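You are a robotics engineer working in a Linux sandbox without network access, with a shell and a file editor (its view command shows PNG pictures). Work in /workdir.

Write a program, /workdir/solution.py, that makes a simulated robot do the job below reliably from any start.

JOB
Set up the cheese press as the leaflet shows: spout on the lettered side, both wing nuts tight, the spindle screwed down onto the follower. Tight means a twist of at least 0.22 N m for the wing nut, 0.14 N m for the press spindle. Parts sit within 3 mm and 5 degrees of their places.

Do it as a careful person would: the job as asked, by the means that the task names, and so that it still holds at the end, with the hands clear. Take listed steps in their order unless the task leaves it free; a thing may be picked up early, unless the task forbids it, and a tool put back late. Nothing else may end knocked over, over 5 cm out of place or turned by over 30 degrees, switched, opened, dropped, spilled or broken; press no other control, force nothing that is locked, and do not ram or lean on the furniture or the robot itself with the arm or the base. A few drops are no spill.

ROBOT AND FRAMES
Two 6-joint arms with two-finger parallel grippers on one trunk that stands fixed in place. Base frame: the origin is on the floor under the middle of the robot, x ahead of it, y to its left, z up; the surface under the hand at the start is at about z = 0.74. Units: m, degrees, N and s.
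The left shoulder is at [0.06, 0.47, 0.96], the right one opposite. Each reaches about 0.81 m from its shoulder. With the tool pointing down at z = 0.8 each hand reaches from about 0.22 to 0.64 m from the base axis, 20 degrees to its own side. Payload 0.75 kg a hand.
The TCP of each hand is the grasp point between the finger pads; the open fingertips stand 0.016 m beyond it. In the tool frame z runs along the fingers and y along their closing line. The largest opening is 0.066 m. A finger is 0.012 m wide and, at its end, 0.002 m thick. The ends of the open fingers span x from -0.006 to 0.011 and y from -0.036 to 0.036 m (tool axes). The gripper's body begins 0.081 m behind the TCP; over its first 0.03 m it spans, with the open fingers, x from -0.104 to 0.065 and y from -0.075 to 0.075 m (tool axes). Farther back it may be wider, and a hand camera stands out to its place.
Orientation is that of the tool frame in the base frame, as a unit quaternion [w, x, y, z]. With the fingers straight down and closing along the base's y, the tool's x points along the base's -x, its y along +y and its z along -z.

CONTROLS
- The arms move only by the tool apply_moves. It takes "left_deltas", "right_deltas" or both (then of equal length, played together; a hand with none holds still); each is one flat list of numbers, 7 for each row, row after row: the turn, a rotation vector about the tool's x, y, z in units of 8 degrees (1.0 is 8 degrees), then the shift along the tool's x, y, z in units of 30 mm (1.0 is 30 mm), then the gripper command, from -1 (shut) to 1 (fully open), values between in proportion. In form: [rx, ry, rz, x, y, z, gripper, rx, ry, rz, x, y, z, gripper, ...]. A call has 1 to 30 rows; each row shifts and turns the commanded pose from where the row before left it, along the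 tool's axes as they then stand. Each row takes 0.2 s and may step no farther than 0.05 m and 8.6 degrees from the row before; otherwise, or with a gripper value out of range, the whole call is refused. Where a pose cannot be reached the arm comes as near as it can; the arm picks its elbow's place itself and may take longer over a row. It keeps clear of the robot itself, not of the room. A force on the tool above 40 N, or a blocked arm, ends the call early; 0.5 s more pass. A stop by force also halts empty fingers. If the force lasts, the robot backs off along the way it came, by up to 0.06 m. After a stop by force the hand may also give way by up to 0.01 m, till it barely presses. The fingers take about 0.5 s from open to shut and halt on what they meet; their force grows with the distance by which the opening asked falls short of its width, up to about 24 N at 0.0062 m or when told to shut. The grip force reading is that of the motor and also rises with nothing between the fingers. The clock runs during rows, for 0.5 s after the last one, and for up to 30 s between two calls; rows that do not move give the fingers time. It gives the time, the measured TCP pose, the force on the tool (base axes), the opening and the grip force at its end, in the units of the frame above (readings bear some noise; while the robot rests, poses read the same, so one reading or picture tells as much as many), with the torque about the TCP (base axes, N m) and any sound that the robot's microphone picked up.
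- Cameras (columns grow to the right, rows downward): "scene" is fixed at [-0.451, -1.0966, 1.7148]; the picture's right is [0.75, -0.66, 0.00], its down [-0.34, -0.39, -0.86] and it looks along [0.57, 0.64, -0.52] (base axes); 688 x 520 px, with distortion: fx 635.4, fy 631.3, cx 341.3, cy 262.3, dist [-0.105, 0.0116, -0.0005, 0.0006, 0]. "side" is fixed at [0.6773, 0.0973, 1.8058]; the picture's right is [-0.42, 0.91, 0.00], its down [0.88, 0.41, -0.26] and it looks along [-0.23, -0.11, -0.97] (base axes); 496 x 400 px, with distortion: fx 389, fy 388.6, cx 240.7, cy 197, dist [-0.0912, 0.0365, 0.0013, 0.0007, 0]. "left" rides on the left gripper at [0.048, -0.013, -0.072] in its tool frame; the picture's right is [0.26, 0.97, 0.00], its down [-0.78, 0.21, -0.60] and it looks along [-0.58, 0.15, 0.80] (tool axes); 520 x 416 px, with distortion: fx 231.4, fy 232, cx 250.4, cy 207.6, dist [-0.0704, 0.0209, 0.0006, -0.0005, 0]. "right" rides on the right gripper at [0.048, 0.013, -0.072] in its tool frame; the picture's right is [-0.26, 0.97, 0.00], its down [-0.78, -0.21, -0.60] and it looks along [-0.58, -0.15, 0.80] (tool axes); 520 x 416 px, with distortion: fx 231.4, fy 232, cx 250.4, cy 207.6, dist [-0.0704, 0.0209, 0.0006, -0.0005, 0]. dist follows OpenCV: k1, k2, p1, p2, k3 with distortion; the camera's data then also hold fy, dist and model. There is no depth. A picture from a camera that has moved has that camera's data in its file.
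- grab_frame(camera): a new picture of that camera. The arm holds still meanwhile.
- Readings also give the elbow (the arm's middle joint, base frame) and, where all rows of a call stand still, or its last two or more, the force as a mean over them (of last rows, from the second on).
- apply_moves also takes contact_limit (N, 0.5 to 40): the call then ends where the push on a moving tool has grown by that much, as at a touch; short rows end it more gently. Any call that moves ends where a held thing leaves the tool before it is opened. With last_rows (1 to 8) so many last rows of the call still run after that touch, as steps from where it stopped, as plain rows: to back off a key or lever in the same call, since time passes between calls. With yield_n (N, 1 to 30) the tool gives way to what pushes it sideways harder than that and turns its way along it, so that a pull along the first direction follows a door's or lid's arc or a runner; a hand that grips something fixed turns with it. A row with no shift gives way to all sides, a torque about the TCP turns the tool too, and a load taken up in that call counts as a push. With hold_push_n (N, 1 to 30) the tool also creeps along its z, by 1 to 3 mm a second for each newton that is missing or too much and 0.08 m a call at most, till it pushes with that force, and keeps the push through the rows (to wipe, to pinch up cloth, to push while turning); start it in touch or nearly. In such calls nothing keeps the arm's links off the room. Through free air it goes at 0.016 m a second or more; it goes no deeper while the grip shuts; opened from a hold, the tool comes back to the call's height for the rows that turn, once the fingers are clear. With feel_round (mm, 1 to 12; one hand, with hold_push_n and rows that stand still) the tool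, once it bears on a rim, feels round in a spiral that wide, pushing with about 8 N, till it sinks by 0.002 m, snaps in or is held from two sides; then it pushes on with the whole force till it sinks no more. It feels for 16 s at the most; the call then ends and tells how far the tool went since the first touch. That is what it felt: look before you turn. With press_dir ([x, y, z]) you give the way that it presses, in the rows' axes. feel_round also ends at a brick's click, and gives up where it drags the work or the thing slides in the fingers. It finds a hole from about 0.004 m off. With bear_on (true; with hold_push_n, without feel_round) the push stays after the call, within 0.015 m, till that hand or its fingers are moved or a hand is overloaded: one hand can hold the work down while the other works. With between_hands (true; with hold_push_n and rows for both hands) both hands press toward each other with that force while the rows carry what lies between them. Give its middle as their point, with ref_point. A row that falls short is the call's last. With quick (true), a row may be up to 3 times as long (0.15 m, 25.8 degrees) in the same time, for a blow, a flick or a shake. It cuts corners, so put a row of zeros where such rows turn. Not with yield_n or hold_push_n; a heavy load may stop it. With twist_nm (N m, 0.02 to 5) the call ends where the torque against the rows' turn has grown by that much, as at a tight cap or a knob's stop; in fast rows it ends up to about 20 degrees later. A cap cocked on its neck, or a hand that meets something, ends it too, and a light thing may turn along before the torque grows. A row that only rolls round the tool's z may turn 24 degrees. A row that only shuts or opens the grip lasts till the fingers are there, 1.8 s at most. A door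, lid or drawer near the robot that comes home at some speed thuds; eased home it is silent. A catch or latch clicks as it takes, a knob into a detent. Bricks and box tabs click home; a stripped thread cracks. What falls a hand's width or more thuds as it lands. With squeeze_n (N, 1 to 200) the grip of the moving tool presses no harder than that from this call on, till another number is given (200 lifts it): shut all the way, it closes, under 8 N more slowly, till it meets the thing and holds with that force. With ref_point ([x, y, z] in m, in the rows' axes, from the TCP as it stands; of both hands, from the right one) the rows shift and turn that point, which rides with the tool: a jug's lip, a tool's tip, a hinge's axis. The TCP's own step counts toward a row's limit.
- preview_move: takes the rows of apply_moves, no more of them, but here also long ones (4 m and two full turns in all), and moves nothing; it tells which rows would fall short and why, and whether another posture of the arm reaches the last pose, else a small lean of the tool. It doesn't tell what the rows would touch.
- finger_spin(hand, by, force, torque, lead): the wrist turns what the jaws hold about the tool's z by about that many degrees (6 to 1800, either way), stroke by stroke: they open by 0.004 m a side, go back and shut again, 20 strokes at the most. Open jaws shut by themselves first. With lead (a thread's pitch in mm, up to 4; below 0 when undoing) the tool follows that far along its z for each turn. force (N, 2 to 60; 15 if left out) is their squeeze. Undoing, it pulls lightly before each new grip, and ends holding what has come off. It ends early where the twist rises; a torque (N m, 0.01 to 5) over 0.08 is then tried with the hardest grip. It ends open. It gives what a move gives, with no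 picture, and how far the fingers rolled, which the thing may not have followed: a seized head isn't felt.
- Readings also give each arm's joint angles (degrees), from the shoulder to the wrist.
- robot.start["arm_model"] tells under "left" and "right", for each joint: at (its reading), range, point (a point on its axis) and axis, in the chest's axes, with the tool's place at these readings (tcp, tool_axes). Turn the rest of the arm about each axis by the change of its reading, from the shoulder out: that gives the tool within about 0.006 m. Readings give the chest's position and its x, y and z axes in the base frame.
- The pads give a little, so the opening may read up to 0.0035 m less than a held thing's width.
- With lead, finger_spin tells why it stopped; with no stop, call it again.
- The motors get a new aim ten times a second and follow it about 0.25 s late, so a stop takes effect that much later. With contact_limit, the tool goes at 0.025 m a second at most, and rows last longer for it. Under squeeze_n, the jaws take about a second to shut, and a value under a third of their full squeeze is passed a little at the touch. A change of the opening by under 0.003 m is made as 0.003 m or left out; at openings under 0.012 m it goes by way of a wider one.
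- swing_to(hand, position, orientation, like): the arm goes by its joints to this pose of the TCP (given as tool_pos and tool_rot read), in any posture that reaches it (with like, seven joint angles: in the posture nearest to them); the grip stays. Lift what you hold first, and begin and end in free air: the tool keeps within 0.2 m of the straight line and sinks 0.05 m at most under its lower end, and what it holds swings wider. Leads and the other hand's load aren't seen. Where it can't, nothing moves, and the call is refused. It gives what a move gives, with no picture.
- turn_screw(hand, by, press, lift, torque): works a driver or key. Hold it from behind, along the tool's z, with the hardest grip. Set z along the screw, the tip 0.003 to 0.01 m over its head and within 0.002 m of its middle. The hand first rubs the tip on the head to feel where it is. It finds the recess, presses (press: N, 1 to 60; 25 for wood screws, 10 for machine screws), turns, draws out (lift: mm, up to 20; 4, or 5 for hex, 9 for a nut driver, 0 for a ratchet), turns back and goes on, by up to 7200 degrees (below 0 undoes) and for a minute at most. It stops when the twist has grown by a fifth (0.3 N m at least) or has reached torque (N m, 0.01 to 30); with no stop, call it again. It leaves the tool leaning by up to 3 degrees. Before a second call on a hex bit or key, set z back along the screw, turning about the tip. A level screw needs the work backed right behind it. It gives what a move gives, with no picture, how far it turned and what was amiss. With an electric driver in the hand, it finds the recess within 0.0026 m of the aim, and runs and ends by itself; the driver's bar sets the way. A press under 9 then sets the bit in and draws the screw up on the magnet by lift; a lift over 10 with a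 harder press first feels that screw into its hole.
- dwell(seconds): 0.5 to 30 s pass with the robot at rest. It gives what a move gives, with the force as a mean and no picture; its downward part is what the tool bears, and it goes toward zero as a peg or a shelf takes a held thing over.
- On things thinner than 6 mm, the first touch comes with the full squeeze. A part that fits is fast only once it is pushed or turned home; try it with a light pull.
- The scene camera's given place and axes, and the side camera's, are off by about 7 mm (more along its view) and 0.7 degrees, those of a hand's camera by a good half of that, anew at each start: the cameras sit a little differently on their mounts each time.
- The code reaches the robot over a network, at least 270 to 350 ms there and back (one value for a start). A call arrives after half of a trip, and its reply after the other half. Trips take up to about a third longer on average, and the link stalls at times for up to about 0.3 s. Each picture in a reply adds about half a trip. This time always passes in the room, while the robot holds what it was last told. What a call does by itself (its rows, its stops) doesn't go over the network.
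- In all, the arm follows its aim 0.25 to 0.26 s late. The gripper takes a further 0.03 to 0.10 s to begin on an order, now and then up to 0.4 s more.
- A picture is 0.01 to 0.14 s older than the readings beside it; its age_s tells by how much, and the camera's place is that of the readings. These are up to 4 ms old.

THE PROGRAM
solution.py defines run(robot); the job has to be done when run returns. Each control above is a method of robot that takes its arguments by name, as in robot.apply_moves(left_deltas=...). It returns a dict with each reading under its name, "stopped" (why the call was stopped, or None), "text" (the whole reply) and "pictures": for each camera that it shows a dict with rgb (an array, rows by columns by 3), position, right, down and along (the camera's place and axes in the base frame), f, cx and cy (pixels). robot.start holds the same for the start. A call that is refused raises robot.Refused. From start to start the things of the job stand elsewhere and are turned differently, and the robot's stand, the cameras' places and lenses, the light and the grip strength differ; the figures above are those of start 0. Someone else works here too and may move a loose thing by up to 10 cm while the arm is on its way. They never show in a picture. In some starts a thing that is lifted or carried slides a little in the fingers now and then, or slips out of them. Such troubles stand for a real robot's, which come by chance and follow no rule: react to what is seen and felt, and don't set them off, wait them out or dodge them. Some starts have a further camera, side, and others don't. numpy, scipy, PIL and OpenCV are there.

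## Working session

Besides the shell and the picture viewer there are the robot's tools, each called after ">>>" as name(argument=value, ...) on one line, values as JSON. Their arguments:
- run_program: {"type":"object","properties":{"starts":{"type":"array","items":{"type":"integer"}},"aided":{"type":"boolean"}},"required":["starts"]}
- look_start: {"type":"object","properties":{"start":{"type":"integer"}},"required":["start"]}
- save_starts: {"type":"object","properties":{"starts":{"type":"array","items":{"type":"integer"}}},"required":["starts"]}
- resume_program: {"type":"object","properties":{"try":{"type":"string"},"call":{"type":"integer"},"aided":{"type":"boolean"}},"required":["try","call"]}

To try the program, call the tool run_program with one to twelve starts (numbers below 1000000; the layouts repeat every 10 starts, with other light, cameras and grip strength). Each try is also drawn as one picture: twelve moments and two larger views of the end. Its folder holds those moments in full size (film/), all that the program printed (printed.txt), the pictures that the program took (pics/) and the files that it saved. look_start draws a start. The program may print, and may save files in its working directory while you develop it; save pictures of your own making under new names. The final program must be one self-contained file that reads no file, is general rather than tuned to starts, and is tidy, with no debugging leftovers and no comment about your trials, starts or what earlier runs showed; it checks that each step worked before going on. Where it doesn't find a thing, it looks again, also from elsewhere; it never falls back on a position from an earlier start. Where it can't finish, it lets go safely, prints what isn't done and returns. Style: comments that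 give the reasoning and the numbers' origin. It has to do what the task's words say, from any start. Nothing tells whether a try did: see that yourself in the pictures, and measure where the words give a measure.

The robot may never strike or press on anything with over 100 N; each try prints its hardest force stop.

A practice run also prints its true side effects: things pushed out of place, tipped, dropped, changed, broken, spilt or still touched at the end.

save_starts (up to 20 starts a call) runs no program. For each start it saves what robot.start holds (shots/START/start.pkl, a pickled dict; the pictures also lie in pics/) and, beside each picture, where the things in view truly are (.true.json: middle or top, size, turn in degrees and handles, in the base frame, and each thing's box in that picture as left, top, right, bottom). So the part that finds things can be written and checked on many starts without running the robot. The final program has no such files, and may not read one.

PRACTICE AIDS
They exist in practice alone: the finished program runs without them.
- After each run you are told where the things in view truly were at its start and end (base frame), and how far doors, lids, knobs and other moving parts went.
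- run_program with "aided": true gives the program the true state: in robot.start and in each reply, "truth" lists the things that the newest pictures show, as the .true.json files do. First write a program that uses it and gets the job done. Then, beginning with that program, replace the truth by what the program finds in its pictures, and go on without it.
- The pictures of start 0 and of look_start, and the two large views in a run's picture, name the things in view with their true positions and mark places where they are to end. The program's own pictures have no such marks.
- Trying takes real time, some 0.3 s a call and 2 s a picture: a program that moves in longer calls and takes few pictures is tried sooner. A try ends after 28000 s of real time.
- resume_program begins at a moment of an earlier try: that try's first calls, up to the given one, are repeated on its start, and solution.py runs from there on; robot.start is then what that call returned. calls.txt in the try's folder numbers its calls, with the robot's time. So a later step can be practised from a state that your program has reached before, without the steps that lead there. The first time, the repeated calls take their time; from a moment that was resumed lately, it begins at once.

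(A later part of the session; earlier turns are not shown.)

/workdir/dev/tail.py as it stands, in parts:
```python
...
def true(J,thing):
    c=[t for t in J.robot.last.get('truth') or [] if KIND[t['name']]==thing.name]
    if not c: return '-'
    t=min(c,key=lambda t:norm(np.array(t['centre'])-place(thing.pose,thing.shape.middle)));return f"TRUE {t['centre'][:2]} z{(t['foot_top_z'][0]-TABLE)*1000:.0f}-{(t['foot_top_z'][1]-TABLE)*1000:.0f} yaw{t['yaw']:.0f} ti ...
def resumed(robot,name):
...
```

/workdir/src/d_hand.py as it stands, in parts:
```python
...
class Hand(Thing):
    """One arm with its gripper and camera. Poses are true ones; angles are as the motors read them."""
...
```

```bash
cd /workdir
python3 - <<'E'
import json,numpy as np,glob
for s in range(20):
    T={}
    for f in glob.glob(f'shots/{s}/pics/*.true.json'):
        d=json.load(open(f))
        for t in (d if isinstance(d,list) else d.get('things',d)): T[(t['name'],tuple(t['centre']))]=t
    if s>=10: break
    out=[]
    for (n,c),t in sorted(T.items()):
        if n in('wing nut','press spindle','press parts board'):
            v=np.array(c[:2])-[.06,-.47];out.append(f"{n.split()[-1]} {c[:2]} d{np.hypot(*v):.2f} az{np.degrees(np.arctan2(v[1],v[0])):.0f} yaw{t['yaw']:.0f} tilt{t['tilt']} z{(np.array(t['foot_top_z'])*1000-740).round().astype(int)}")
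    print(s,' | '.join(out))
E
cat src/e_find.py
```

```text
0 board (0.53, -0.3) d0.50 az20 yaw-90 tilt0 z[ 0 45] | spindle (0.639, -0.195) d0.64 az25 yaw-64 tilt90 z[10 54] | nut (0.4, -0.378) d0.35 az15 yaw153 tilt90 z[ 0 17] | nut (0.663, -0.318) d0.62 az14 yaw-20 tilt90 z[ 0 17]
1 board (0.541, -0.326) d0.50 az17 yaw-94 tilt0 z[ 0 45] | spindle (0.4, -0.396) d0.35 az12 yaw-94 tilt90 z[ 0 44] | nut (0.403, -0.24) d0.41 az34 yaw-108 tilt90 z[ 0 17] | nut (0.605, -0.435) d0.55 az4 yaw-11 tilt90 z[10 27]
2 board (0.508, -0.292) d0.48 az22 yaw-93 tilt0 z[ 0 45] | spindle (0.684, -0.16) d0.70 az26 yaw-162 tilt90 z[ 0 44] | nut (0.367, -0.292) d0.35 az30 yaw97 tilt90 z[ 0 17] | nut (0.544, -0.472) d0.48 az-0 yaw-160 tilt90 z[ 0 17]
3 spindle (0.609, -0.426) d0.55 az5 yaw-115 tilt74 z[-24  52] | nut (0.456, -0.191) d0.48 az35 yaw-19 tilt90 z[-5 23] | nut (0.663, -0.248) d0.64 az20 yaw0 tilt90 z[ 0 17]
4 board (0.53, -0.3) d0.50 az20 yaw-90 tilt0 z[ 0 45] | spindle (0.673, -0.207) d0.67 az23 yaw64 tilt90 z[ 0 44] | nut (0.388, -0.262) d0.39 az32 yaw80 tilt90 z[ 0 17] | nut (0.609, -0.448) d0.55 az2 yaw102 tilt90 z[ 0 17]
5 board (0.489, -0.296) d0.46 az22 yaw-101 tilt0 z[ 0 45] | spindle (0.455, -0.351) d0.41 az17 yaw107 tilt90 z[10 54] | nut (0.409, -0.154) d0.47 az42 yaw-141 tilt90 z[ 0 17] | nut (0.645, -0.203) d0.64 az25 yaw94 tilt90 z[ 0 17]
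6 board (0.464, -0.286) d0.44 az24 yaw-94 tilt0 z[ 0 45] | spindle (0.316, -0.319) d0.30 az31 yaw147 tilt74 z[-24  52] | nut (0.356, -0.416) d0.30 az10 yaw89 tilt90 z[ 0 17] | nut (0.621, -0.389) d0.57 az8 yaw61 tilt90 z[ 0 17]
7 board (0.53, -0.25) d0.52 az25 yaw-90 tilt0 z[ 0 45] | spindle (0.502, -0.388) d0.45 az11 yaw106 tilt90 z[ 0 44] | nut (0.404, -0.328) d0.37 az22 yaw95 tilt90 z[ 0 17] | nut (0.599, -0.394) d0.54 az8 yaw134 tilt90 z[ 0 17]
8 board (0.545, -0.297) d0.51 az20 yaw-89 tilt0 z[ 0 45] | spindle (0.653, -0.303) d0.62 az16 yaw142 tilt90 z[ 0 44] | nut (0.48, -0.399) d0.43 az10 yaw-164 tilt90 z[10 27] | nut (0.488, -0.465) d0.43 az1 yaw-62 tilt90 z[ 0 17]
9 board (0.551, -0.291) d0.52 az20 yaw-88 tilt0 z[ 0 45] | spindle (0.694, -0.274) d0.66 az17 yaw0 tilt74 z[-24  52] | nut (0.488, -0.451) d0.43 az3 yaw88 tilt90 z[ 0 17] | nut (0.574, -0.416) d0.52 az6 yaw30 tilt126 z[-5 22]
# ---------------------------------------------------------- finding things

def grid(*axes):
    return np.array(list(itertools.product(*axes)))


def round_about(radius, *heights):
    return np.array([place(turn(Z, angle), np.array([radius, 0, z])) for z in heights for angle in range(0, 360, 40)])


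# Colours are log(red / green), log(blue / green) and log(green), each less the table's, which takes out the light
# and the camera's cast: their measured mean and spread. Then points that show in that colour, the part of the edges
# that fits at the least when the pose is right, the ways in which the thing can lie (turns about x and about its own
# axis), and by how many degrees it may be off these. Large things come first, since they calibrate the arms.
Looks = namedtuple('Looks', 'colour spread core quality rests tumble', defaults=([(0, 0)], 0))
LOOKS = {
    'base': Looks((0.35, -0.1, 0.27), (0.06, 0.07, 0.25),
                  grid(np.linspace(-0.11, 0.11, 6), (-0.07, -0.02, 0.02, 0.07), [BASE_TOP]), 0.78),
    'board': Looks((0.36, -0.09, -0.25), (0.07, 0.08, 0.35),
                   grid(np.linspace(-0.1, 0.1, 6), (-0.08, -0.02, 0.02, 0.08), [BOARD_TOP]), 0.68),
    'leaflet': Looks((0.29, 0.08, 0.55), (0.08, 0.1, 0.3),
                     np.array([(x, 0.506 * z, z) for x in np.linspace(-0.2, 0.2, 7) for z in (0.006, 0.085, 0.16)]), 0.6),
    'mold': Looks((0.22, 0.05, 0.22), (0.08, 0.12, 0.35), round_about(0.043, 0.01, 0.045, 0.08), 0.72),
    'tray': Looks((0.19, 0.15, 0.28), (0.06, 0.07, 0.3),
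                  np.vstack([round_about(0.052, 0.01), round_about(0.03, 0.003),
                             grid(both(0.005), (-0.075, -0.088, -0.1), [0.008])]), 0.6),
    'crossbar': Looks((0.59, -0.25, -0.12), (0.08, 0.09, 0.3), grid(np.linspace(-0.11, 0.11, 8), both(0.011), [0.015]), 0.8),
    'follower': Looks((0.57, -0.19, -0.3), (0.08, 0.11, 0.3),
                      np.vstack([round_about(0.038, 0.006), round_about(0.013, 0.04)]), 0.72),
    'tube': Looks((0.27, 0, -0.4), (0.12, 0.15, 0.5), grid([0], [0], np.linspace(0.01, 0.115, 8)), 0.8),
    'washer': Looks((-0.22, 0.58, -0.3), (0.16, 0.18, 0.35), round_about(0.009, 0.003), 0.7),
    'nut': Looks((0.39, -0.85, -0.1), (0.13, 0.28, 0.6),
                 np.array([(sign * x, 0, z) for sign in SIGNS
                           for x, z in ((0.004, 0.004), (0.004, 0.011), (0.012, 0.011), (0.018, 0.012), (0.018, 0.018))]),
                 0.68, [(0, 0), *itertools.product((90, 126), (-17, 0, 17))], 8),
    'spindle': Looks((0.2, 0.2, -1), (0.14, 0.14, 0.45), round_about(0.015, 0.064), 0.66, [(90, 0), (73, 0), (180, 0)], 2)}
PAIRS = 'tube', 'washer', 'nut'
# The middle of the part of the table that the arms reach, and its half widths.
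FIELD = (0.53, -0.03), (0.36, 0.68)


@functools.lru_cache(None)
def template(shape, bearing, height):
    """48 of the edge points that show from this direction (in steps of 15 degrees), and a point beside each."""
    eye = shape.middle + place(turn(Z, 15 * bearing) @ turn(Y, -15 * height), 0.3 * X)
    points, ways = shape.outline(eye)
    seen = np.flatnonzero(~shape.hides(points, eye))
    some = seen[np.linspace(0, len(seen) - 1, 48).astype(int)]
    return np.array([points[some], points[some] + 1e-4 * ways[some]])


def placed(poses, points):
    """The points, or a set of points for each, under each of many poses."""
    return points @ poses[:, :3, :3].swapaxes(1, 2) + poses[:, None, :3, 3]


# A thing found: how convincing it is, the view, and its pose in the camera's frame.
Sighting = namedtuple('Sighting', 'merit view local')


class Search:
    """Looks for one kind of thing in one picture: colours suggest poses, edges and colours together pick the best."""

    def __init__(self, view, kind, known, chance):
        self.view, self.kind, self.known, self.chance = view, kind, known, chance
        self.shape, self.looks = SHAPES[kind], LOOKS[kind]
        self.plates = [thing for thing in known if thing.name in PLATES and self.shape.radius < 0.07]
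        self.likeness = np.exp(-(((view.colours() - self.looks.colour) / self.looks.spread) ** 2).sum(2) / 3)
        self.bordered = view.bordered(self.likeness, 0.3)

    def middles(self, poses):
        return placed(poses, self.shape.middle[None])[:, 0]

    def settled(self, poses):
        """The poses lowered onto the table, or onto the base, the board or a stand on it where they are over one."""
        floor = np.full(len(poses), TABLE)
        for plate in self.plates:
            over = place(inv(plate.pose), self.middles(poses))[:, :2]
            floor[(abs(over) < PLATES[plate.name][0]).all(1)] = TABLE + PLATES[plate.name][1]
            if (plate.name, self.kind) == ('board', 'washer'):
                floor[norm(over[:, None] - STANDS, axis=2).min(1) < 0.016] = TABLE + STAND_TOP
        poses[:, 2, 3] = floor - ((poses[:, 2, :3] @ self.shape.skin[::3].T).min(1) if self.looks.tumble else 0)
        return poses

    def suggestions(self, count=4000):
        """Poses that put some point of the core on some pixel of the right colour, over the table."""
        pixels = grid(*[np.arange(1, size, 2) for size in self.view.size])
        weights = cv2.erode(self.likeness * ~self.view.covered, np.ones((2, 2)))[pixels[:, 1], pixels[:, 0]] ** 3
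        spots = self.view.at_height(pixels, TABLE + self.shape.middle[2])
        weights = weights * (abs(spots[:, :2] - FIELD[0]) < FIELD[1]).all(1) + 1e-12
        pixels = pixels[self.chance.choice(len(pixels), count, p=weights / weights.sum())]
        rests = np.array(self.looks.rests)[self.chance.integers(len(self.looks.rests), size=count)]
        poses = np.tile(np.eye(4), (count, 1, 1))
        poses[:, :3, :3] = Rotation.from_euler('ZXZ', np.c_[self.chance.uniform(0, 360, count), rests], True).as_matrix()
        core = self.looks.core[self.chance.integers(len(self.looks.core), size=(count, 1))]
        for _ in range(3):
            points = placed(self.settled(poses), core)[:, 0]
            poses[:, :3, 3] += self.view.at_height(pixels, points[:, 2:]) - points
        return self.settled(poses[(abs(poses[:, :2, 3] - FIELD[0]) < FIELD[1]).all(1)])

    def colour_scores(self, poses):
        index = self.view.index(self.view.project(placed(poses, self.looks.core)))
        return self.bordered[index[..., 1], index[..., 0]].mean(1) / 255

    def scores(self, poses, level=0):
        x, y, z = (np.einsum('nij,ni->nj', poses[:, :3, :3], self.view.eye - poses[:, :3, 3]) - self.shape.middle).T
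        steps = (np.degrees([np.arctan2(y, x), np.arctan2(z, np.hypot(x, y))]) / 15).round().astype(int).T
        points = np.array([template(self.shape, *step) for step in steps.tolist()])
        pixels, beside = (self.view.project(placed(poses, points[:, k])) for k in (0, 1))
        return self.view.edge_scores(pixels, (beside - pixels)[..., ::-1] * [1, -1], level) + 0.7 * self.colour_scores(poses)

    def improved(self, poses):
        """Scatters copies round the best poses, ever more closely; returns the best score and pose."""
        pixel = norm(self.view.eye - poses[0, :3, 3]) / self.view.focal[0]
        for width, level in ((5, 2), (4, 2), (3, 1), (2, 1), (1.3, 0), (0.8, 0)):
            copies = poses[self.chance.integers(len(poses), size=200)]
            middles = self.middles(copies)
            turns = self.chance.normal(size=(200, 3)) * [self.looks.tumble / 20, self.looks.tumble / 20, 1]
            turns *= min(0.3, width * pixel / self.shape.radius)
            copies[:, :3, :3] = Rotation.from_rotvec(turns).as_matrix() @ copies[:, :3, :3]
            copies[:, :3, 3] += middles - self.middles(copies) + self.chance.normal(0, 0.7 * width * pixel, (200, 3))
            poses = np.vstack([poses, self.settled(copies)])
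            scores = self.scores(poses, level)
            poses = poses[np.argsort(-scores)[:8]]
        return scores.max(), poses[0]

    def vacant(self, pose, least):
        middle = place(pose, self.shape.middle)
        return all(norm(middle - place(thing.pose, thing.shape.middle)) > 0.016
                   and clearance(self.shape, pose, thing.shape, thing.pose, 0) > least
                   for thing in self.known if thing not in self.plates)

    def candidates(self):
        """The best poses from a few different places and turns, best first."""
        poses, results = self.suggestions(), []
        colours = self.colour_scores(poses)
        poses = poses[np.argsort(-colours)[:min(1500, (colours > 0.35).sum())]]
        poses = poses[np.argsort(-self.scores(poses, 2))] if len(poses) else poses
        while len(poses) and len(results) < 5:
            apart = norm(placed(poses, self.looks.core) - place(poses[0], self.looks.core), axis=2).mean(1) / self.shape.radius
            away = norm(self.middles(poses) - self.middles(poses[:1]), axis=1) / self.shape.radius
            if self.vacant(poses[0], -0.012):
                results.append(self.improved(poses[apart < 0.3][:8]))
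                poses = poses[(apart > 0.3) & ((away > 0.5) | (len(results) < 3))]
            else:
                poses = poses[away > 0.3]
        return [pose for _, pose in sorted(results, key=lambda result: -result[0]) if self.vacant(pose, -0.006)]

    def sightings(self, slack):
        """The candidates whose edges truly fit, given so much slack; whole, near and clear ones count most."""
        found, blockers = [], [(thing.shape, thing.pose) for thing in self.known]
        for pose in self.candidates()[:3]:
            eye = place(inv(pose), self.view.eye)
            if norm(eye) < 0.48 + self.shape.radius:
                fit = self.view.fit(self.shape, pose, np.diag(slack ** 2), blockers)
                pose = nudged(pose, fit.twist)
                shown = fit.points / np.sum(~self.shape.hides(self.shape.outline(eye)[0], eye))
                if fit.quality > self.looks.quality and shown > 0.45:
                    merit = fit.quality + self.scores(pose[None])[0] + 0.3 * shown - norm(eye)
                    found.append(Sighting(merit, self.view, inv(self.view.camera.pose) @ pose))
        return found
```

```bash
cd /workdir; ls; wc -l src/*.py dev/*.py
```

```text
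__pycache__
dev
pics
runs
shots
solution.py
src
start0
v
   130 src/a_geometry.py
   261 src/b_shapes.py
   265 src/c_view.py
   217 src/d_hand.py
   163 src/e_find.py
   100 src/f_scene.py
   237 src/f_sight.py
    76 src/g_skills.py
    95 src/h_drag.py
    28 src/i_parts.py
   162 src/j_job.py
    27 dev/b1.py
    15 dev/calls.py
    20 dev/d1.py
    14 dev/d2.py
    19 dev/d3.py
    14 dev/d4.py
    70 dev/devlib.py
    14 dev/draw.py
    16 dev/e1.py
    19 dev/e2.py
    25 dev/e3.py
    18 dev/e4.py
    23 dev/e5.py
    38 dev/e6.py
    43 dev/e7.py
    60 dev/e8.py
    36 dev/e9.py
    19 dev/f1.py
    33 dev/f2.py
    14 dev/f3.py
    17 dev/f4.py
    15 dev/g1.py
    33 dev/k1.py
    18 dev/k2.py
    15 dev/k3.py
    15 dev/l1.py
     9 dev/lag.py
    18 dev/lint.py
    21 dev/m1.py
    22 dev/m2.py
    36 dev/m3.py
    39 dev/m4.py
    62 dev/m5.py
    38 dev/m6.py
    14 dev/mont.py
    31 dev/n1.py
     8 dev/n2.py
    33 dev/off.py
     6 dev/om.py
    22 dev/replay010.py
    16 dev/t1.py
    19 dev/t2.py
    22 dev/t3.py
    43 dev/t4.py
    16 dev/t5.py
    15 dev/t6.py
    14 dev/t7.py
    17 dev/t8.py
    78 dev/tail.py
    12 dev/tr.py
    10 dev/tt.py
    39 dev/x1.py
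    28 dev/x2.py
    17 dev/x3.py
    25 dev/x4.py
    64 dev/x_lib.py
   151 dev/x_vis.py
    12 dev/zoom.py
  3341 total
```

```bash
cd /workdir; cat src/a_geometry.py src/b_shapes.py
```

```text
"""Sets up the cheese press with two soft arms and their hand cameras."""
import contextlib
import functools
import itertools
from collections import namedtuple

import cv2
import numpy as np
from scipy.spatial import ConvexHull, cKDTree
from scipy.spatial.transform import Rotation

# ---------------------------------------------------------------- geometry
# Poses are 4x4 matrices. A twist is a small shift (m) and turn (rad) in one 6-vector.

X, Y, Z = np.eye(3)
TABLE = 0.74
inv = np.linalg.inv
norm = np.linalg.norm


class Trouble(Exception):
    """A step did not work; the text says what was seen."""


def shift(*offset):
    pose = np.eye(4)
    pose[:3, 3] = np.ravel(offset)
    return pose


def turn(axis, degrees):
    pose = np.eye(4)
    pose[:3, :3] = cv2.Rodrigues(np.radians(degrees) * np.asarray(axis, float))[0]
    return pose


def raised(pose, height):
    return shift(0, 0, height) @ pose


def place(pose, points):
    return points @ pose[:3, :3].T + pose[:3, 3]


def nudged(pose, twist):
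    """The pose shifted, and turned about its own origin, in the axes that it is given in."""
    result = turn(twist[3:], np.degrees(1)) @ pose
    result[:3, 3] = pose[:3, 3] + twist[:3]
    return result


def twist_between(start, end):
    return np.r_[end[:3, 3] - start[:3, 3], Rotation.from_matrix(end[:3, :3] @ start[:3, :3].T).as_rotvec()]


def cross_matrix(v):
    return np.array([[0, -v[2], v[1]], [v[2], 0, -v[0]], [-v[1], v[0], 0]])


def spread(mm, degrees):
    """Standard deviations of a twist; each argument is one number or one for each axis."""
    return np.r_[np.ones(3) * mm / 1000, np.ones(3) * np.radians(degrees)]


def heading(vector):
    return np.degrees(np.arctan2(vector[1], vector[0]))


def angle_between(a, b):
    return np.degrees(np.arctan2(norm(np.cross(a, b)), a @ b))


def wrapped(degrees, period=360):
    return (degrees + period / 2) % period - period / 2


def pointing(azimuth, lean, roll=0):
    """A tool that points down, leans by so much towards the azimuth and is then rolled about its fingers."""
    return turn(Z, azimuth) @ turn(Y, 180 - lean) @ turn(Z, roll)


# -------------------------------------------------------------- kinematics
# Link lengths and joint ranges are those of robot.start["arm_model"]. The six angles are waist, shoulder,
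# elbow, forearm roll, wrist pitch and wrist roll. The left arm reads its three roll joints with the other sign.

SHOULDER = {'left': np.array([0.06, 0.47, 0.96]), 'right': np.array([0.06, -0.47, 0.96])}
JOINT_SIGN = {'left': np.array([-1, 1, 1, -1, 1, -1]), 'right': np.ones(6)}
JOINT_AXES = (Z, Y, Y, Z, Y, Z)
LINKS = np.array([[0, 0, 0], [0.06, 0, 0.3], [0, 0, 0.3], [0, 0, 0], [0, 0, 0], [0, 0, 0.1997]])
# Some degrees inside the ranges. Elbow and wrist pitch also stay off their stretched, singular positions.
JOINT_LOW = np.array([-120, -90, 30, -165, 12, -168])
JOINT_HIGH = np.array([120, 66, 165, 165, 120, 168])


def chain(side, angles):
    """The joints' axes, a point on each, and the tool's pose."""
    pose, axes, points = shift(SHOULDER[side]), [], []
    for axis, angle, link in zip(JOINT_AXES, angles, LINKS):
        axes.append(pose[:3, :3] @ axis)
        points.append(pose[:3, 3])
        pose = pose @ turn(axis, angle) @ shift(link)
    return np.array(axes), np.array(points), pose


def joint_angles(side, tool):
    """The angles with the elbow up and the wrist bent down, or None beyond the arm's reach."""
    upper, fore = norm(LINKS[1]), norm(LINKS[2])
    wrist = place(tool, -LINKS[5]) - SHOULDER[side]
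    cosine = (wrist @ wrist - upper ** 2 - fore ** 2) / (2 * upper * fore)
    if abs(cosine) > 1:
        return None
    bend, crook = np.arccos(cosine), np.arctan2(LINKS[1, 0], LINKS[1, 2])
    lean = np.arctan2(norm(wrist[:2]), wrist[2]) - np.arctan2(fore * np.sin(bend), upper + fore * cosine)
    rest = (turn(Z, heading(wrist)) @ turn(Y, np.degrees(lean + bend))).T @ tool
    return np.r_[heading(wrist), np.degrees([lean - crook, bend + crook]), heading(rest[:2, 2]),
                 angle_between(rest[:3, 2], Z), heading([-rest[2, 0], rest[2, 1]])]


def gravity_torques(side, angles):
    """Rough N m on each joint from upper arm, forearm and gripper; they only scale the sag."""
    axes, points, tool = chain(side, angles)
    masses = ((0.8, 0.3 * points[1] + 0.7 * points[2], 1), (0.75, 0.4 * points[2] + 0.6 * points[3], 2),
              (0.9, place(tool, np.array([-0.01, 0, -0.115])), 5))
    torques = np.zeros(6)
    for mass, centre, last in masses:
        lever = centre - points[:last + 1]
        torques[:last + 1] += 9.81 * mass * (lever[:, 0] * axes[:last + 1, 1] - lever[:, 1] * axes[:last + 1, 0])
    return torques


# ------------------------------------------------------------------ shapes

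class Shape:
    """A rigid thing made of convex blocks and upright rings, with points along the edges that pictures show."""

    def __init__(self, step):
        self.step = step
        self.edge_points = self.edge_ways = self.skin = np.zeros((0, 3))
        self.blocks, self.rings, self.rounding = [], [], None

    def _edges(self, points, ways, seen):
        self.skin = np.vstack([self.skin, points])
        if seen:
            self.edge_points = np.vstack([self.edge_points, points])
            self.edge_ways = np.vstack([self.edge_ways, ways])

    def line(self, start, end, seen=True):
        way = np.subtract(end, start)
        count = max(2, round(norm(way) / self.step))
        self._edges(start + np.outer((np.arange(count) + 0.5) / count, way), np.tile(way / norm(way), (count, 1)), seen)
        return self

    def circle(self, z, radius, x=0, y=0, seen=True):
        angles = np.linspace(0, 2 * np.pi, max(12, int(2 * np.pi * radius / self.step)), endpoint=False)
        out = np.c_[np.cos(angles), np.sin(angles), 0 * angles]
        self._edges([x, y, z] + radius * out, np.cross(Z, out), seen)
        return self

    def block(self, *layers, seen=True):
        """The convex body through these polygons, which have equally many corners."""
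        layers = np.array(layers, float)
        for start, end in itertools.chain(zip(layers.reshape(-1, 3), np.roll(layers, 1, 1).reshape(-1, 3)),
                                          zip(layers[:-1].reshape(-1, 3), layers[1:].reshape(-1, 3))):
            self.line(start, end, seen)
        self.skin = np.vstack([self.skin, *layers])
        self.blocks.append(np.unique(ConvexHull(layers.reshape(-1, 3)).equations.round(7), axis=0))
        return self

    def box(self, xs, ys, zs, seen=True):
        corners = (xs[0], ys[0]), (xs[1], ys[0]), (xs[1], ys[1]), (xs[0], ys[1])
        return self.block(*[[(x, y, z) for x, y in corners] for z in zs], seen=seen)

    def ring(self, zs, radius, bore=0, x=0, y=0, rims=(True, True), seen=True):
        for z, rim in zip(zs, rims):
            for r in filter(None, (radius, bore)):
                self.circle(z, r, x, y, seen and rim)
        for out in (X, Y, -X, -Y):
            self.line([x, y, zs[0]] + radius * out, [x, y, zs[1]] + radius * out, seen=False)
        self.rings.append((x, y, *zs, radius, bore, seen))
        return self

    def without(self, test):
        keep = ~test(*self.edge_points.T)
        self.edge_points, self.edge_ways = self.edge_points[keep], self.edge_ways[keep]
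        return self

    def outline(self, eye):
        """Edge points and their directions, with the rings' outlines as they are seen from the eye."""
        points, ways = [self.edge_points], [self.edge_ways]
        for x, y, low, high, radius, _, seen in self.rings:
            if seen:
                count = max(2, round((high - low) / self.step))
                towards = np.arctan2(eye[1] - y, eye[0] - x)
                half = np.arccos(min(1, radius / (np.hypot(eye[0] - x, eye[1] - y) + 1e-9)))
                for angle in (towards - half, towards + half):
                    foot = [x + radius * np.cos(angle), y + radius * np.sin(angle), low]
                    points.append(foot + np.outer((np.arange(count) + 0.5) / count, (high - low) * Z))
                    ways.append(np.tile(Z, (count, 1)))
        return np.vstack(points), np.vstack(ways)

    def rounded(self, points, ways, eye):
        """Moves the points on the first block's edges to where these show if they are rounded off."""
        if not self.rounding:
            return points
        planes = self.blocks[0]
        out = (abs(points @ planes[:, :3].T + planes[:, 3]) < 1e-6) @ planes[:, :3]
        grazing = np.cross(ways, eye - points)
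        grazing *= np.sign((grazing * out).sum(1, keepdims=True)) / norm(grazing, axis=1, keepdims=True)
        shows = np.where((grazing * out).sum(1, keepdims=True) > 1, grazing, out / np.sqrt(2))
        return points + self.rounding * (shows - out) * (norm(out, axis=1, keepdims=True) > 1.2)

    def hides(self, points, eye, grow=-0.0002):
        """Which points have the shape, grown by so much, between themselves and the eye."""
        way = eye - points + 1e-9
        hidden = np.zeros(len(points), bool)
        for planes in self.blocks:
            rate = way @ planes[:, :3].T
            cut = (grow - planes[:, 3] - points @ planes[:, :3].T) / rate
            hidden |= np.where(rate > 0, cut, 1).min(1, initial=1) > np.where(rate < 0, cut, 0).max(1, initial=0)
        flat = (way[:, :2] ** 2).sum(1)
        for x, y, low, high, radius, bore, _ in self.rings:
            ends = (np.array([[low - grow], [high + grow]]) - points[:, 2]) / way[:, 2]
            out = points[:, :2] - [x, y]
            nearest = -(out * way[:, :2]).sum(1) / flat
            miss = (out ** 2).sum(1) / flat - nearest ** 2
            outer, inner = (np.sqrt(np.maximum(r ** 2 / flat - miss, 0)) for r in (radius + grow, max(bore - grow, 0)))
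            enter = np.maximum(np.maximum(ends.min(0), 0), nearest - outer)
            leave = np.minimum(np.minimum(ends.max(0), 1), nearest + outer)
            hidden |= (leave > enter) & ((not bore) | (enter < nearest - inner) | (leave > nearest + inner))
        return hidden

    def distance(self, points):
        """How far the nearest of the points is outside (below 0: inside); a little too low at corners."""
        least = [(points @ planes[:, :3].T + planes[:, 3]).max(1).min() for planes in self.blocks]
        for x, y, low, high, radius, bore, _ in self.rings:
            out = np.hypot(points[:, 0] - x, points[:, 1] - y)
            across = np.maximum(out - radius, bore - out) if bore else out - radius
            least.append(np.maximum(across, np.maximum(low - points[:, 2], points[:, 2] - high)).min())
        return min(least)

    def done(self):
        self.middle = (self.skin.min(0) + self.skin.max(0)) / 2
        self.radius = norm(self.skin - self.middle, axis=1).max()
        return self


def clearance(shape, pose, other, other_pose, enough=0.03):
    apart = norm(place(pose, shape.middle) - place(other_pose, other.middle)) - shape.radius - other.radius
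    if apart > enough:
        return apart
    relative = inv(other_pose) @ pose
    return min(other.distance(place(relative, shape.skin)), shape.distance(place(inv(relative), other.skin)))


# The parts' sizes, measured in close pictures. Each has its origin in the middle of its underside, z up.
ROD_X, ROD_TOP, ROD_RADIUS = 0.095, 0.2055, 0.004
BASE_HALF, BASE_TOP = (0.12, 0.08), 0.035
TUBE_LENGTH, BAR_HEIGHT, WASHER_HEIGHT, SPINDLE_LENGTH = 0.124, 0.02, 0.004, 0.074
BOARD_TOP, SPOUT_LENGTH = 0.01, 0.1046
BOARD_HALF, STANDS, STAND_TOP = (0.11, 0.09), ((-0.08, -0.057), (-0.01, -0.057)), 0.02
PLATES = {'base': (BASE_HALF, BASE_TOP), 'board': (BOARD_HALF, BOARD_TOP)}
SIGNS = (-1, 1)


def both(half):
    return -half, half


def base_shape():
    """It stands on hidden feet. The lettering, and so the spout, is on the side of -y. Rods and pegs taper."""
    shape = Shape(0.006).box(both(BASE_HALF[0]), both(BASE_HALF[1]), (0.005, BASE_TOP))
    shape.rounding = 0.0025
    for sign in SIGNS:
        shape.ring((BASE_TOP, 0.2015), ROD_RADIUS, x=sign * ROD_X, rims=(True, False))
        shape.ring((0.2015, ROD_TOP), 0.003, x=sign * ROD_X, seen=False)
        for other in SIGNS:
            shape.ring((BASE_TOP, 0.043), 0.0038, x=sign * 0.0475, y=other * 0.0475, rims=(True, False))
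            shape.ring((0.043, 0.047), 0.002, x=sign * 0.0475, y=other * 0.0475, seen=False)
    return shape


def tip_shape():
    """A rod's threaded end, with the origin at its top."""
    shape = Shape(0.002).ring((-0.025, -0.003), 0.0039, rims=(False, False))
    return shape.ring((-0.003, 0), 0.0029, seen=False).circle(0, 0.0029)


def tray_shape():
    """A round dish with four nubs that centre the mold; its wall is open towards the spout, along -y."""
    shape = Shape(0.004).ring((0.002, 0.0198), 0.062, 0.0588, rims=(False, True)).circle(0.0018, 0.062)
    for sign in SIGNS:
        shape.box((sign * 0.0112, sign * 0.0137), (-SPOUT_LENGTH, -0.06), (0.0018, 0.02))
        for other in SIGNS:
            shape.ring((0.003, 0.0095), 0.0028, x=sign * 0.037, y=other * 0.037, rims=(False, False))
    shape.without(lambda x, y, z: (abs(x) < 0.016) & (y < 0) & (y > -0.0621))
    return shape.ring((0, 0.003), 0.061, seen=False).box(both(0.0137), (-SPOUT_LENGTH, -0.06), (0.0018, 0.003), seen=False)


def mold_shape():
    """It is filled with curd up to 58 mm."""
    shape = Shape(0.005).ring((0.058, 0.085), 0.048, 0.0448, rims=(False, True)).circle(0.0016, 0.048)
    return shape.ring((0, 0.0584), 0.048, rims=(False, False)).circle(0.0584, 0.0445)


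def follower_shape():
    shape = Shape(0.004).ring((0, 0.008), 0.0435).ring((0.008, 0.0425), 0.0178, rims=(True, False))
    return shape.ring((0.0425, 0.045), 0.0155, seen=False).circle(0.045, 0.0155)


def crossbar_shape():
    shape = Shape(0.005).box(both(0.115), both(0.017), (0, BAR_HEIGHT))
    for x, radius in ((-ROD_X, 0.0045), (ROD_X, 0.0045), (0, 0.0068), (0, 0.011)):
        shape.circle(BAR_HEIGHT, radius, x)
    return shape


def nut_shape():
    """The wings lie along x."""
    shape = Shape(0.0025).ring((0, 0.0146), 0.0081, 0.004)
    wing = (0.008, 0.0037), (0.0209, 0.0101), (0.0226, 0.0209), (0.0148, 0.0228), (0.008, 0.014)
    for sign in SIGNS:
        shape.block(*[[(sign * x, y, z) for x, z in wing] for y in both(0.0014)])
    return shape


def spindle_shape():
    """A plain pilot, the thread, and an eight-sided knob with flats that face x and y."""
    shape = Shape(0.003).ring((0, 0.003), 0.003, rims=(True, False)).ring((0.003, 0.026), 0.0042, rims=(False, False))
    shape.ring((0.026, 0.0535), 0.0052, rims=(False, False))
    corners = np.array([place(turn(Z, 22.5 + 45 * k), X) for k in range(8)]) / np.cos(np.radians(22.5))
    knob = (0.0535, 0.0145), (0.0571, 0.0205), (0.071, 0.0205), (SPINDLE_LENGTH, 0.0173)
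    return shape.block(*[corners * half + z * Z for z, half in knob])


def board_shape():
    """The parts board with the spindle's holder, the two stands that the washers lie on and the tubes' pegs."""
    shape = Shape(0.007).box(both(BOARD_HALF[0]), both(BOARD_HALF[1]), (0, BOARD_TOP))
    shape.box((0.052, 0.088), (0.032, 0.068), (BOARD_TOP, 0.045)).circle(0.045, 0.007, 0.07, 0.05)
    for x, y in STANDS:
        shape.box((x - 0.005, x + 0.005), (y - 0.013, y + 0.013), (BOARD_TOP, STAND_TOP), seen=False)
        shape.ring((BOARD_TOP, 0.038), 0.0035, x=x, y=0.055, seen=False)
    return shape


def leaflet_shape():
    """An A3 sheet that leans back on its stand; the origin is the middle of its foot."""
    shape = Shape(0.012).block(*[[(x, 0, 0), (x, 0.134, 0.265), (x, 0.193, 0)] for x in both(0.21)])
    return shape.without(lambda x, y, z: y > 0.51 * z + 0.002)


SHAPES = {kind: shape.done() for kind, shape in {
    'base': base_shape(), 'tip': tip_shape(), 'tray': tray_shape(), 'mold': mold_shape(), 'follower': follower_shape(),
    'tube': Shape(0.004).ring((0, TUBE_LENGTH), 0.01, 0.0043), 'crossbar': crossbar_shape(),
    'washer': Shape(0.002).ring((0, WASHER_HEIGHT), 0.013, 0.00436), 'nut': nut_shape(),
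    'spindle': spindle_shape(), 'board': board_shape(), 'leaflet': leaflet_shape()}.items()}

# A finger in the tool frame as (z, x from, x to, thickness), from the hand pictures and the robot's description.
FINGER = (0.0162, -0.0013, 0.0087, 0.002), (-0.02, -0.0145, 0.0155, 0.0172), (-0.07, -0.032, 0.027, 0.04)
PAD_X = 0.003  # the middle of the fingertips
# The finger's edges that the hand camera sees against the room; y counts outwards from the pad.
FINGER_EDGES = (((0.0087, -0.0001, 0.0165), (-0.0013, -0.0004, 0.0158)),
                ((-0.0013, -0.0004, 0.0158), (-0.0233, 0.0057, -0.045)),
                ((0.0087, -0.0001, 0.0165), (0.0155, 0.0172, -0.02)))


@functools.lru_cache(100)
def fingers_shape(gap):
    shape = Shape(0.006)
    for sign in SIGNS:
        shape.block(*[[(x, sign * (gap / 2 + y), z) for x, y in ((back, 0), (front, 0), (front, thick), (back, thick))]
                      for z, back, front, thick in FINGER], seen=False)
    return shape.done()


def finger_edges(gap):
    shape = Shape(0.003)
    for sign, ends in itertools.product(SIGNS, FINGER_EDGES):
        shape.line(*[np.array([x, sign * (gap / 2 + y), z]) for x, y, z in ends])
    return shape.done()


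# The gripper behind the fingers: rail, motor, the bracket on one side and the camera on the other.
GRIPPER = (Shape(0.012).box(both(0.035), both(0.075), (-0.14, -0.07)).box(both(0.04), both(0.04), (-0.23, -0.14))
           .box((-0.11, -0.03), both(0.035), (-0.16, -0.1)).box((0.03, 0.07), both(0.035), (-0.11, -0.058)).done())

# What belongs to the robot's place: its platform, the arms' feet, and the wall behind the table.
PLATFORM_EDGE = 0.185
ROOM = (Shape(1).box((-0.4, PLATFORM_EDGE), both(0.6), (0.5, 0.81)).box((0.92, 1.2), both(1), (0.5, 2))
        .ring((0.8, 1.02), 0.09, 0, *SHOULDER['left'][:2]).ring((0.8, 1.02), 0.09, 0, *SHOULDER['right'][:2]).done())
```

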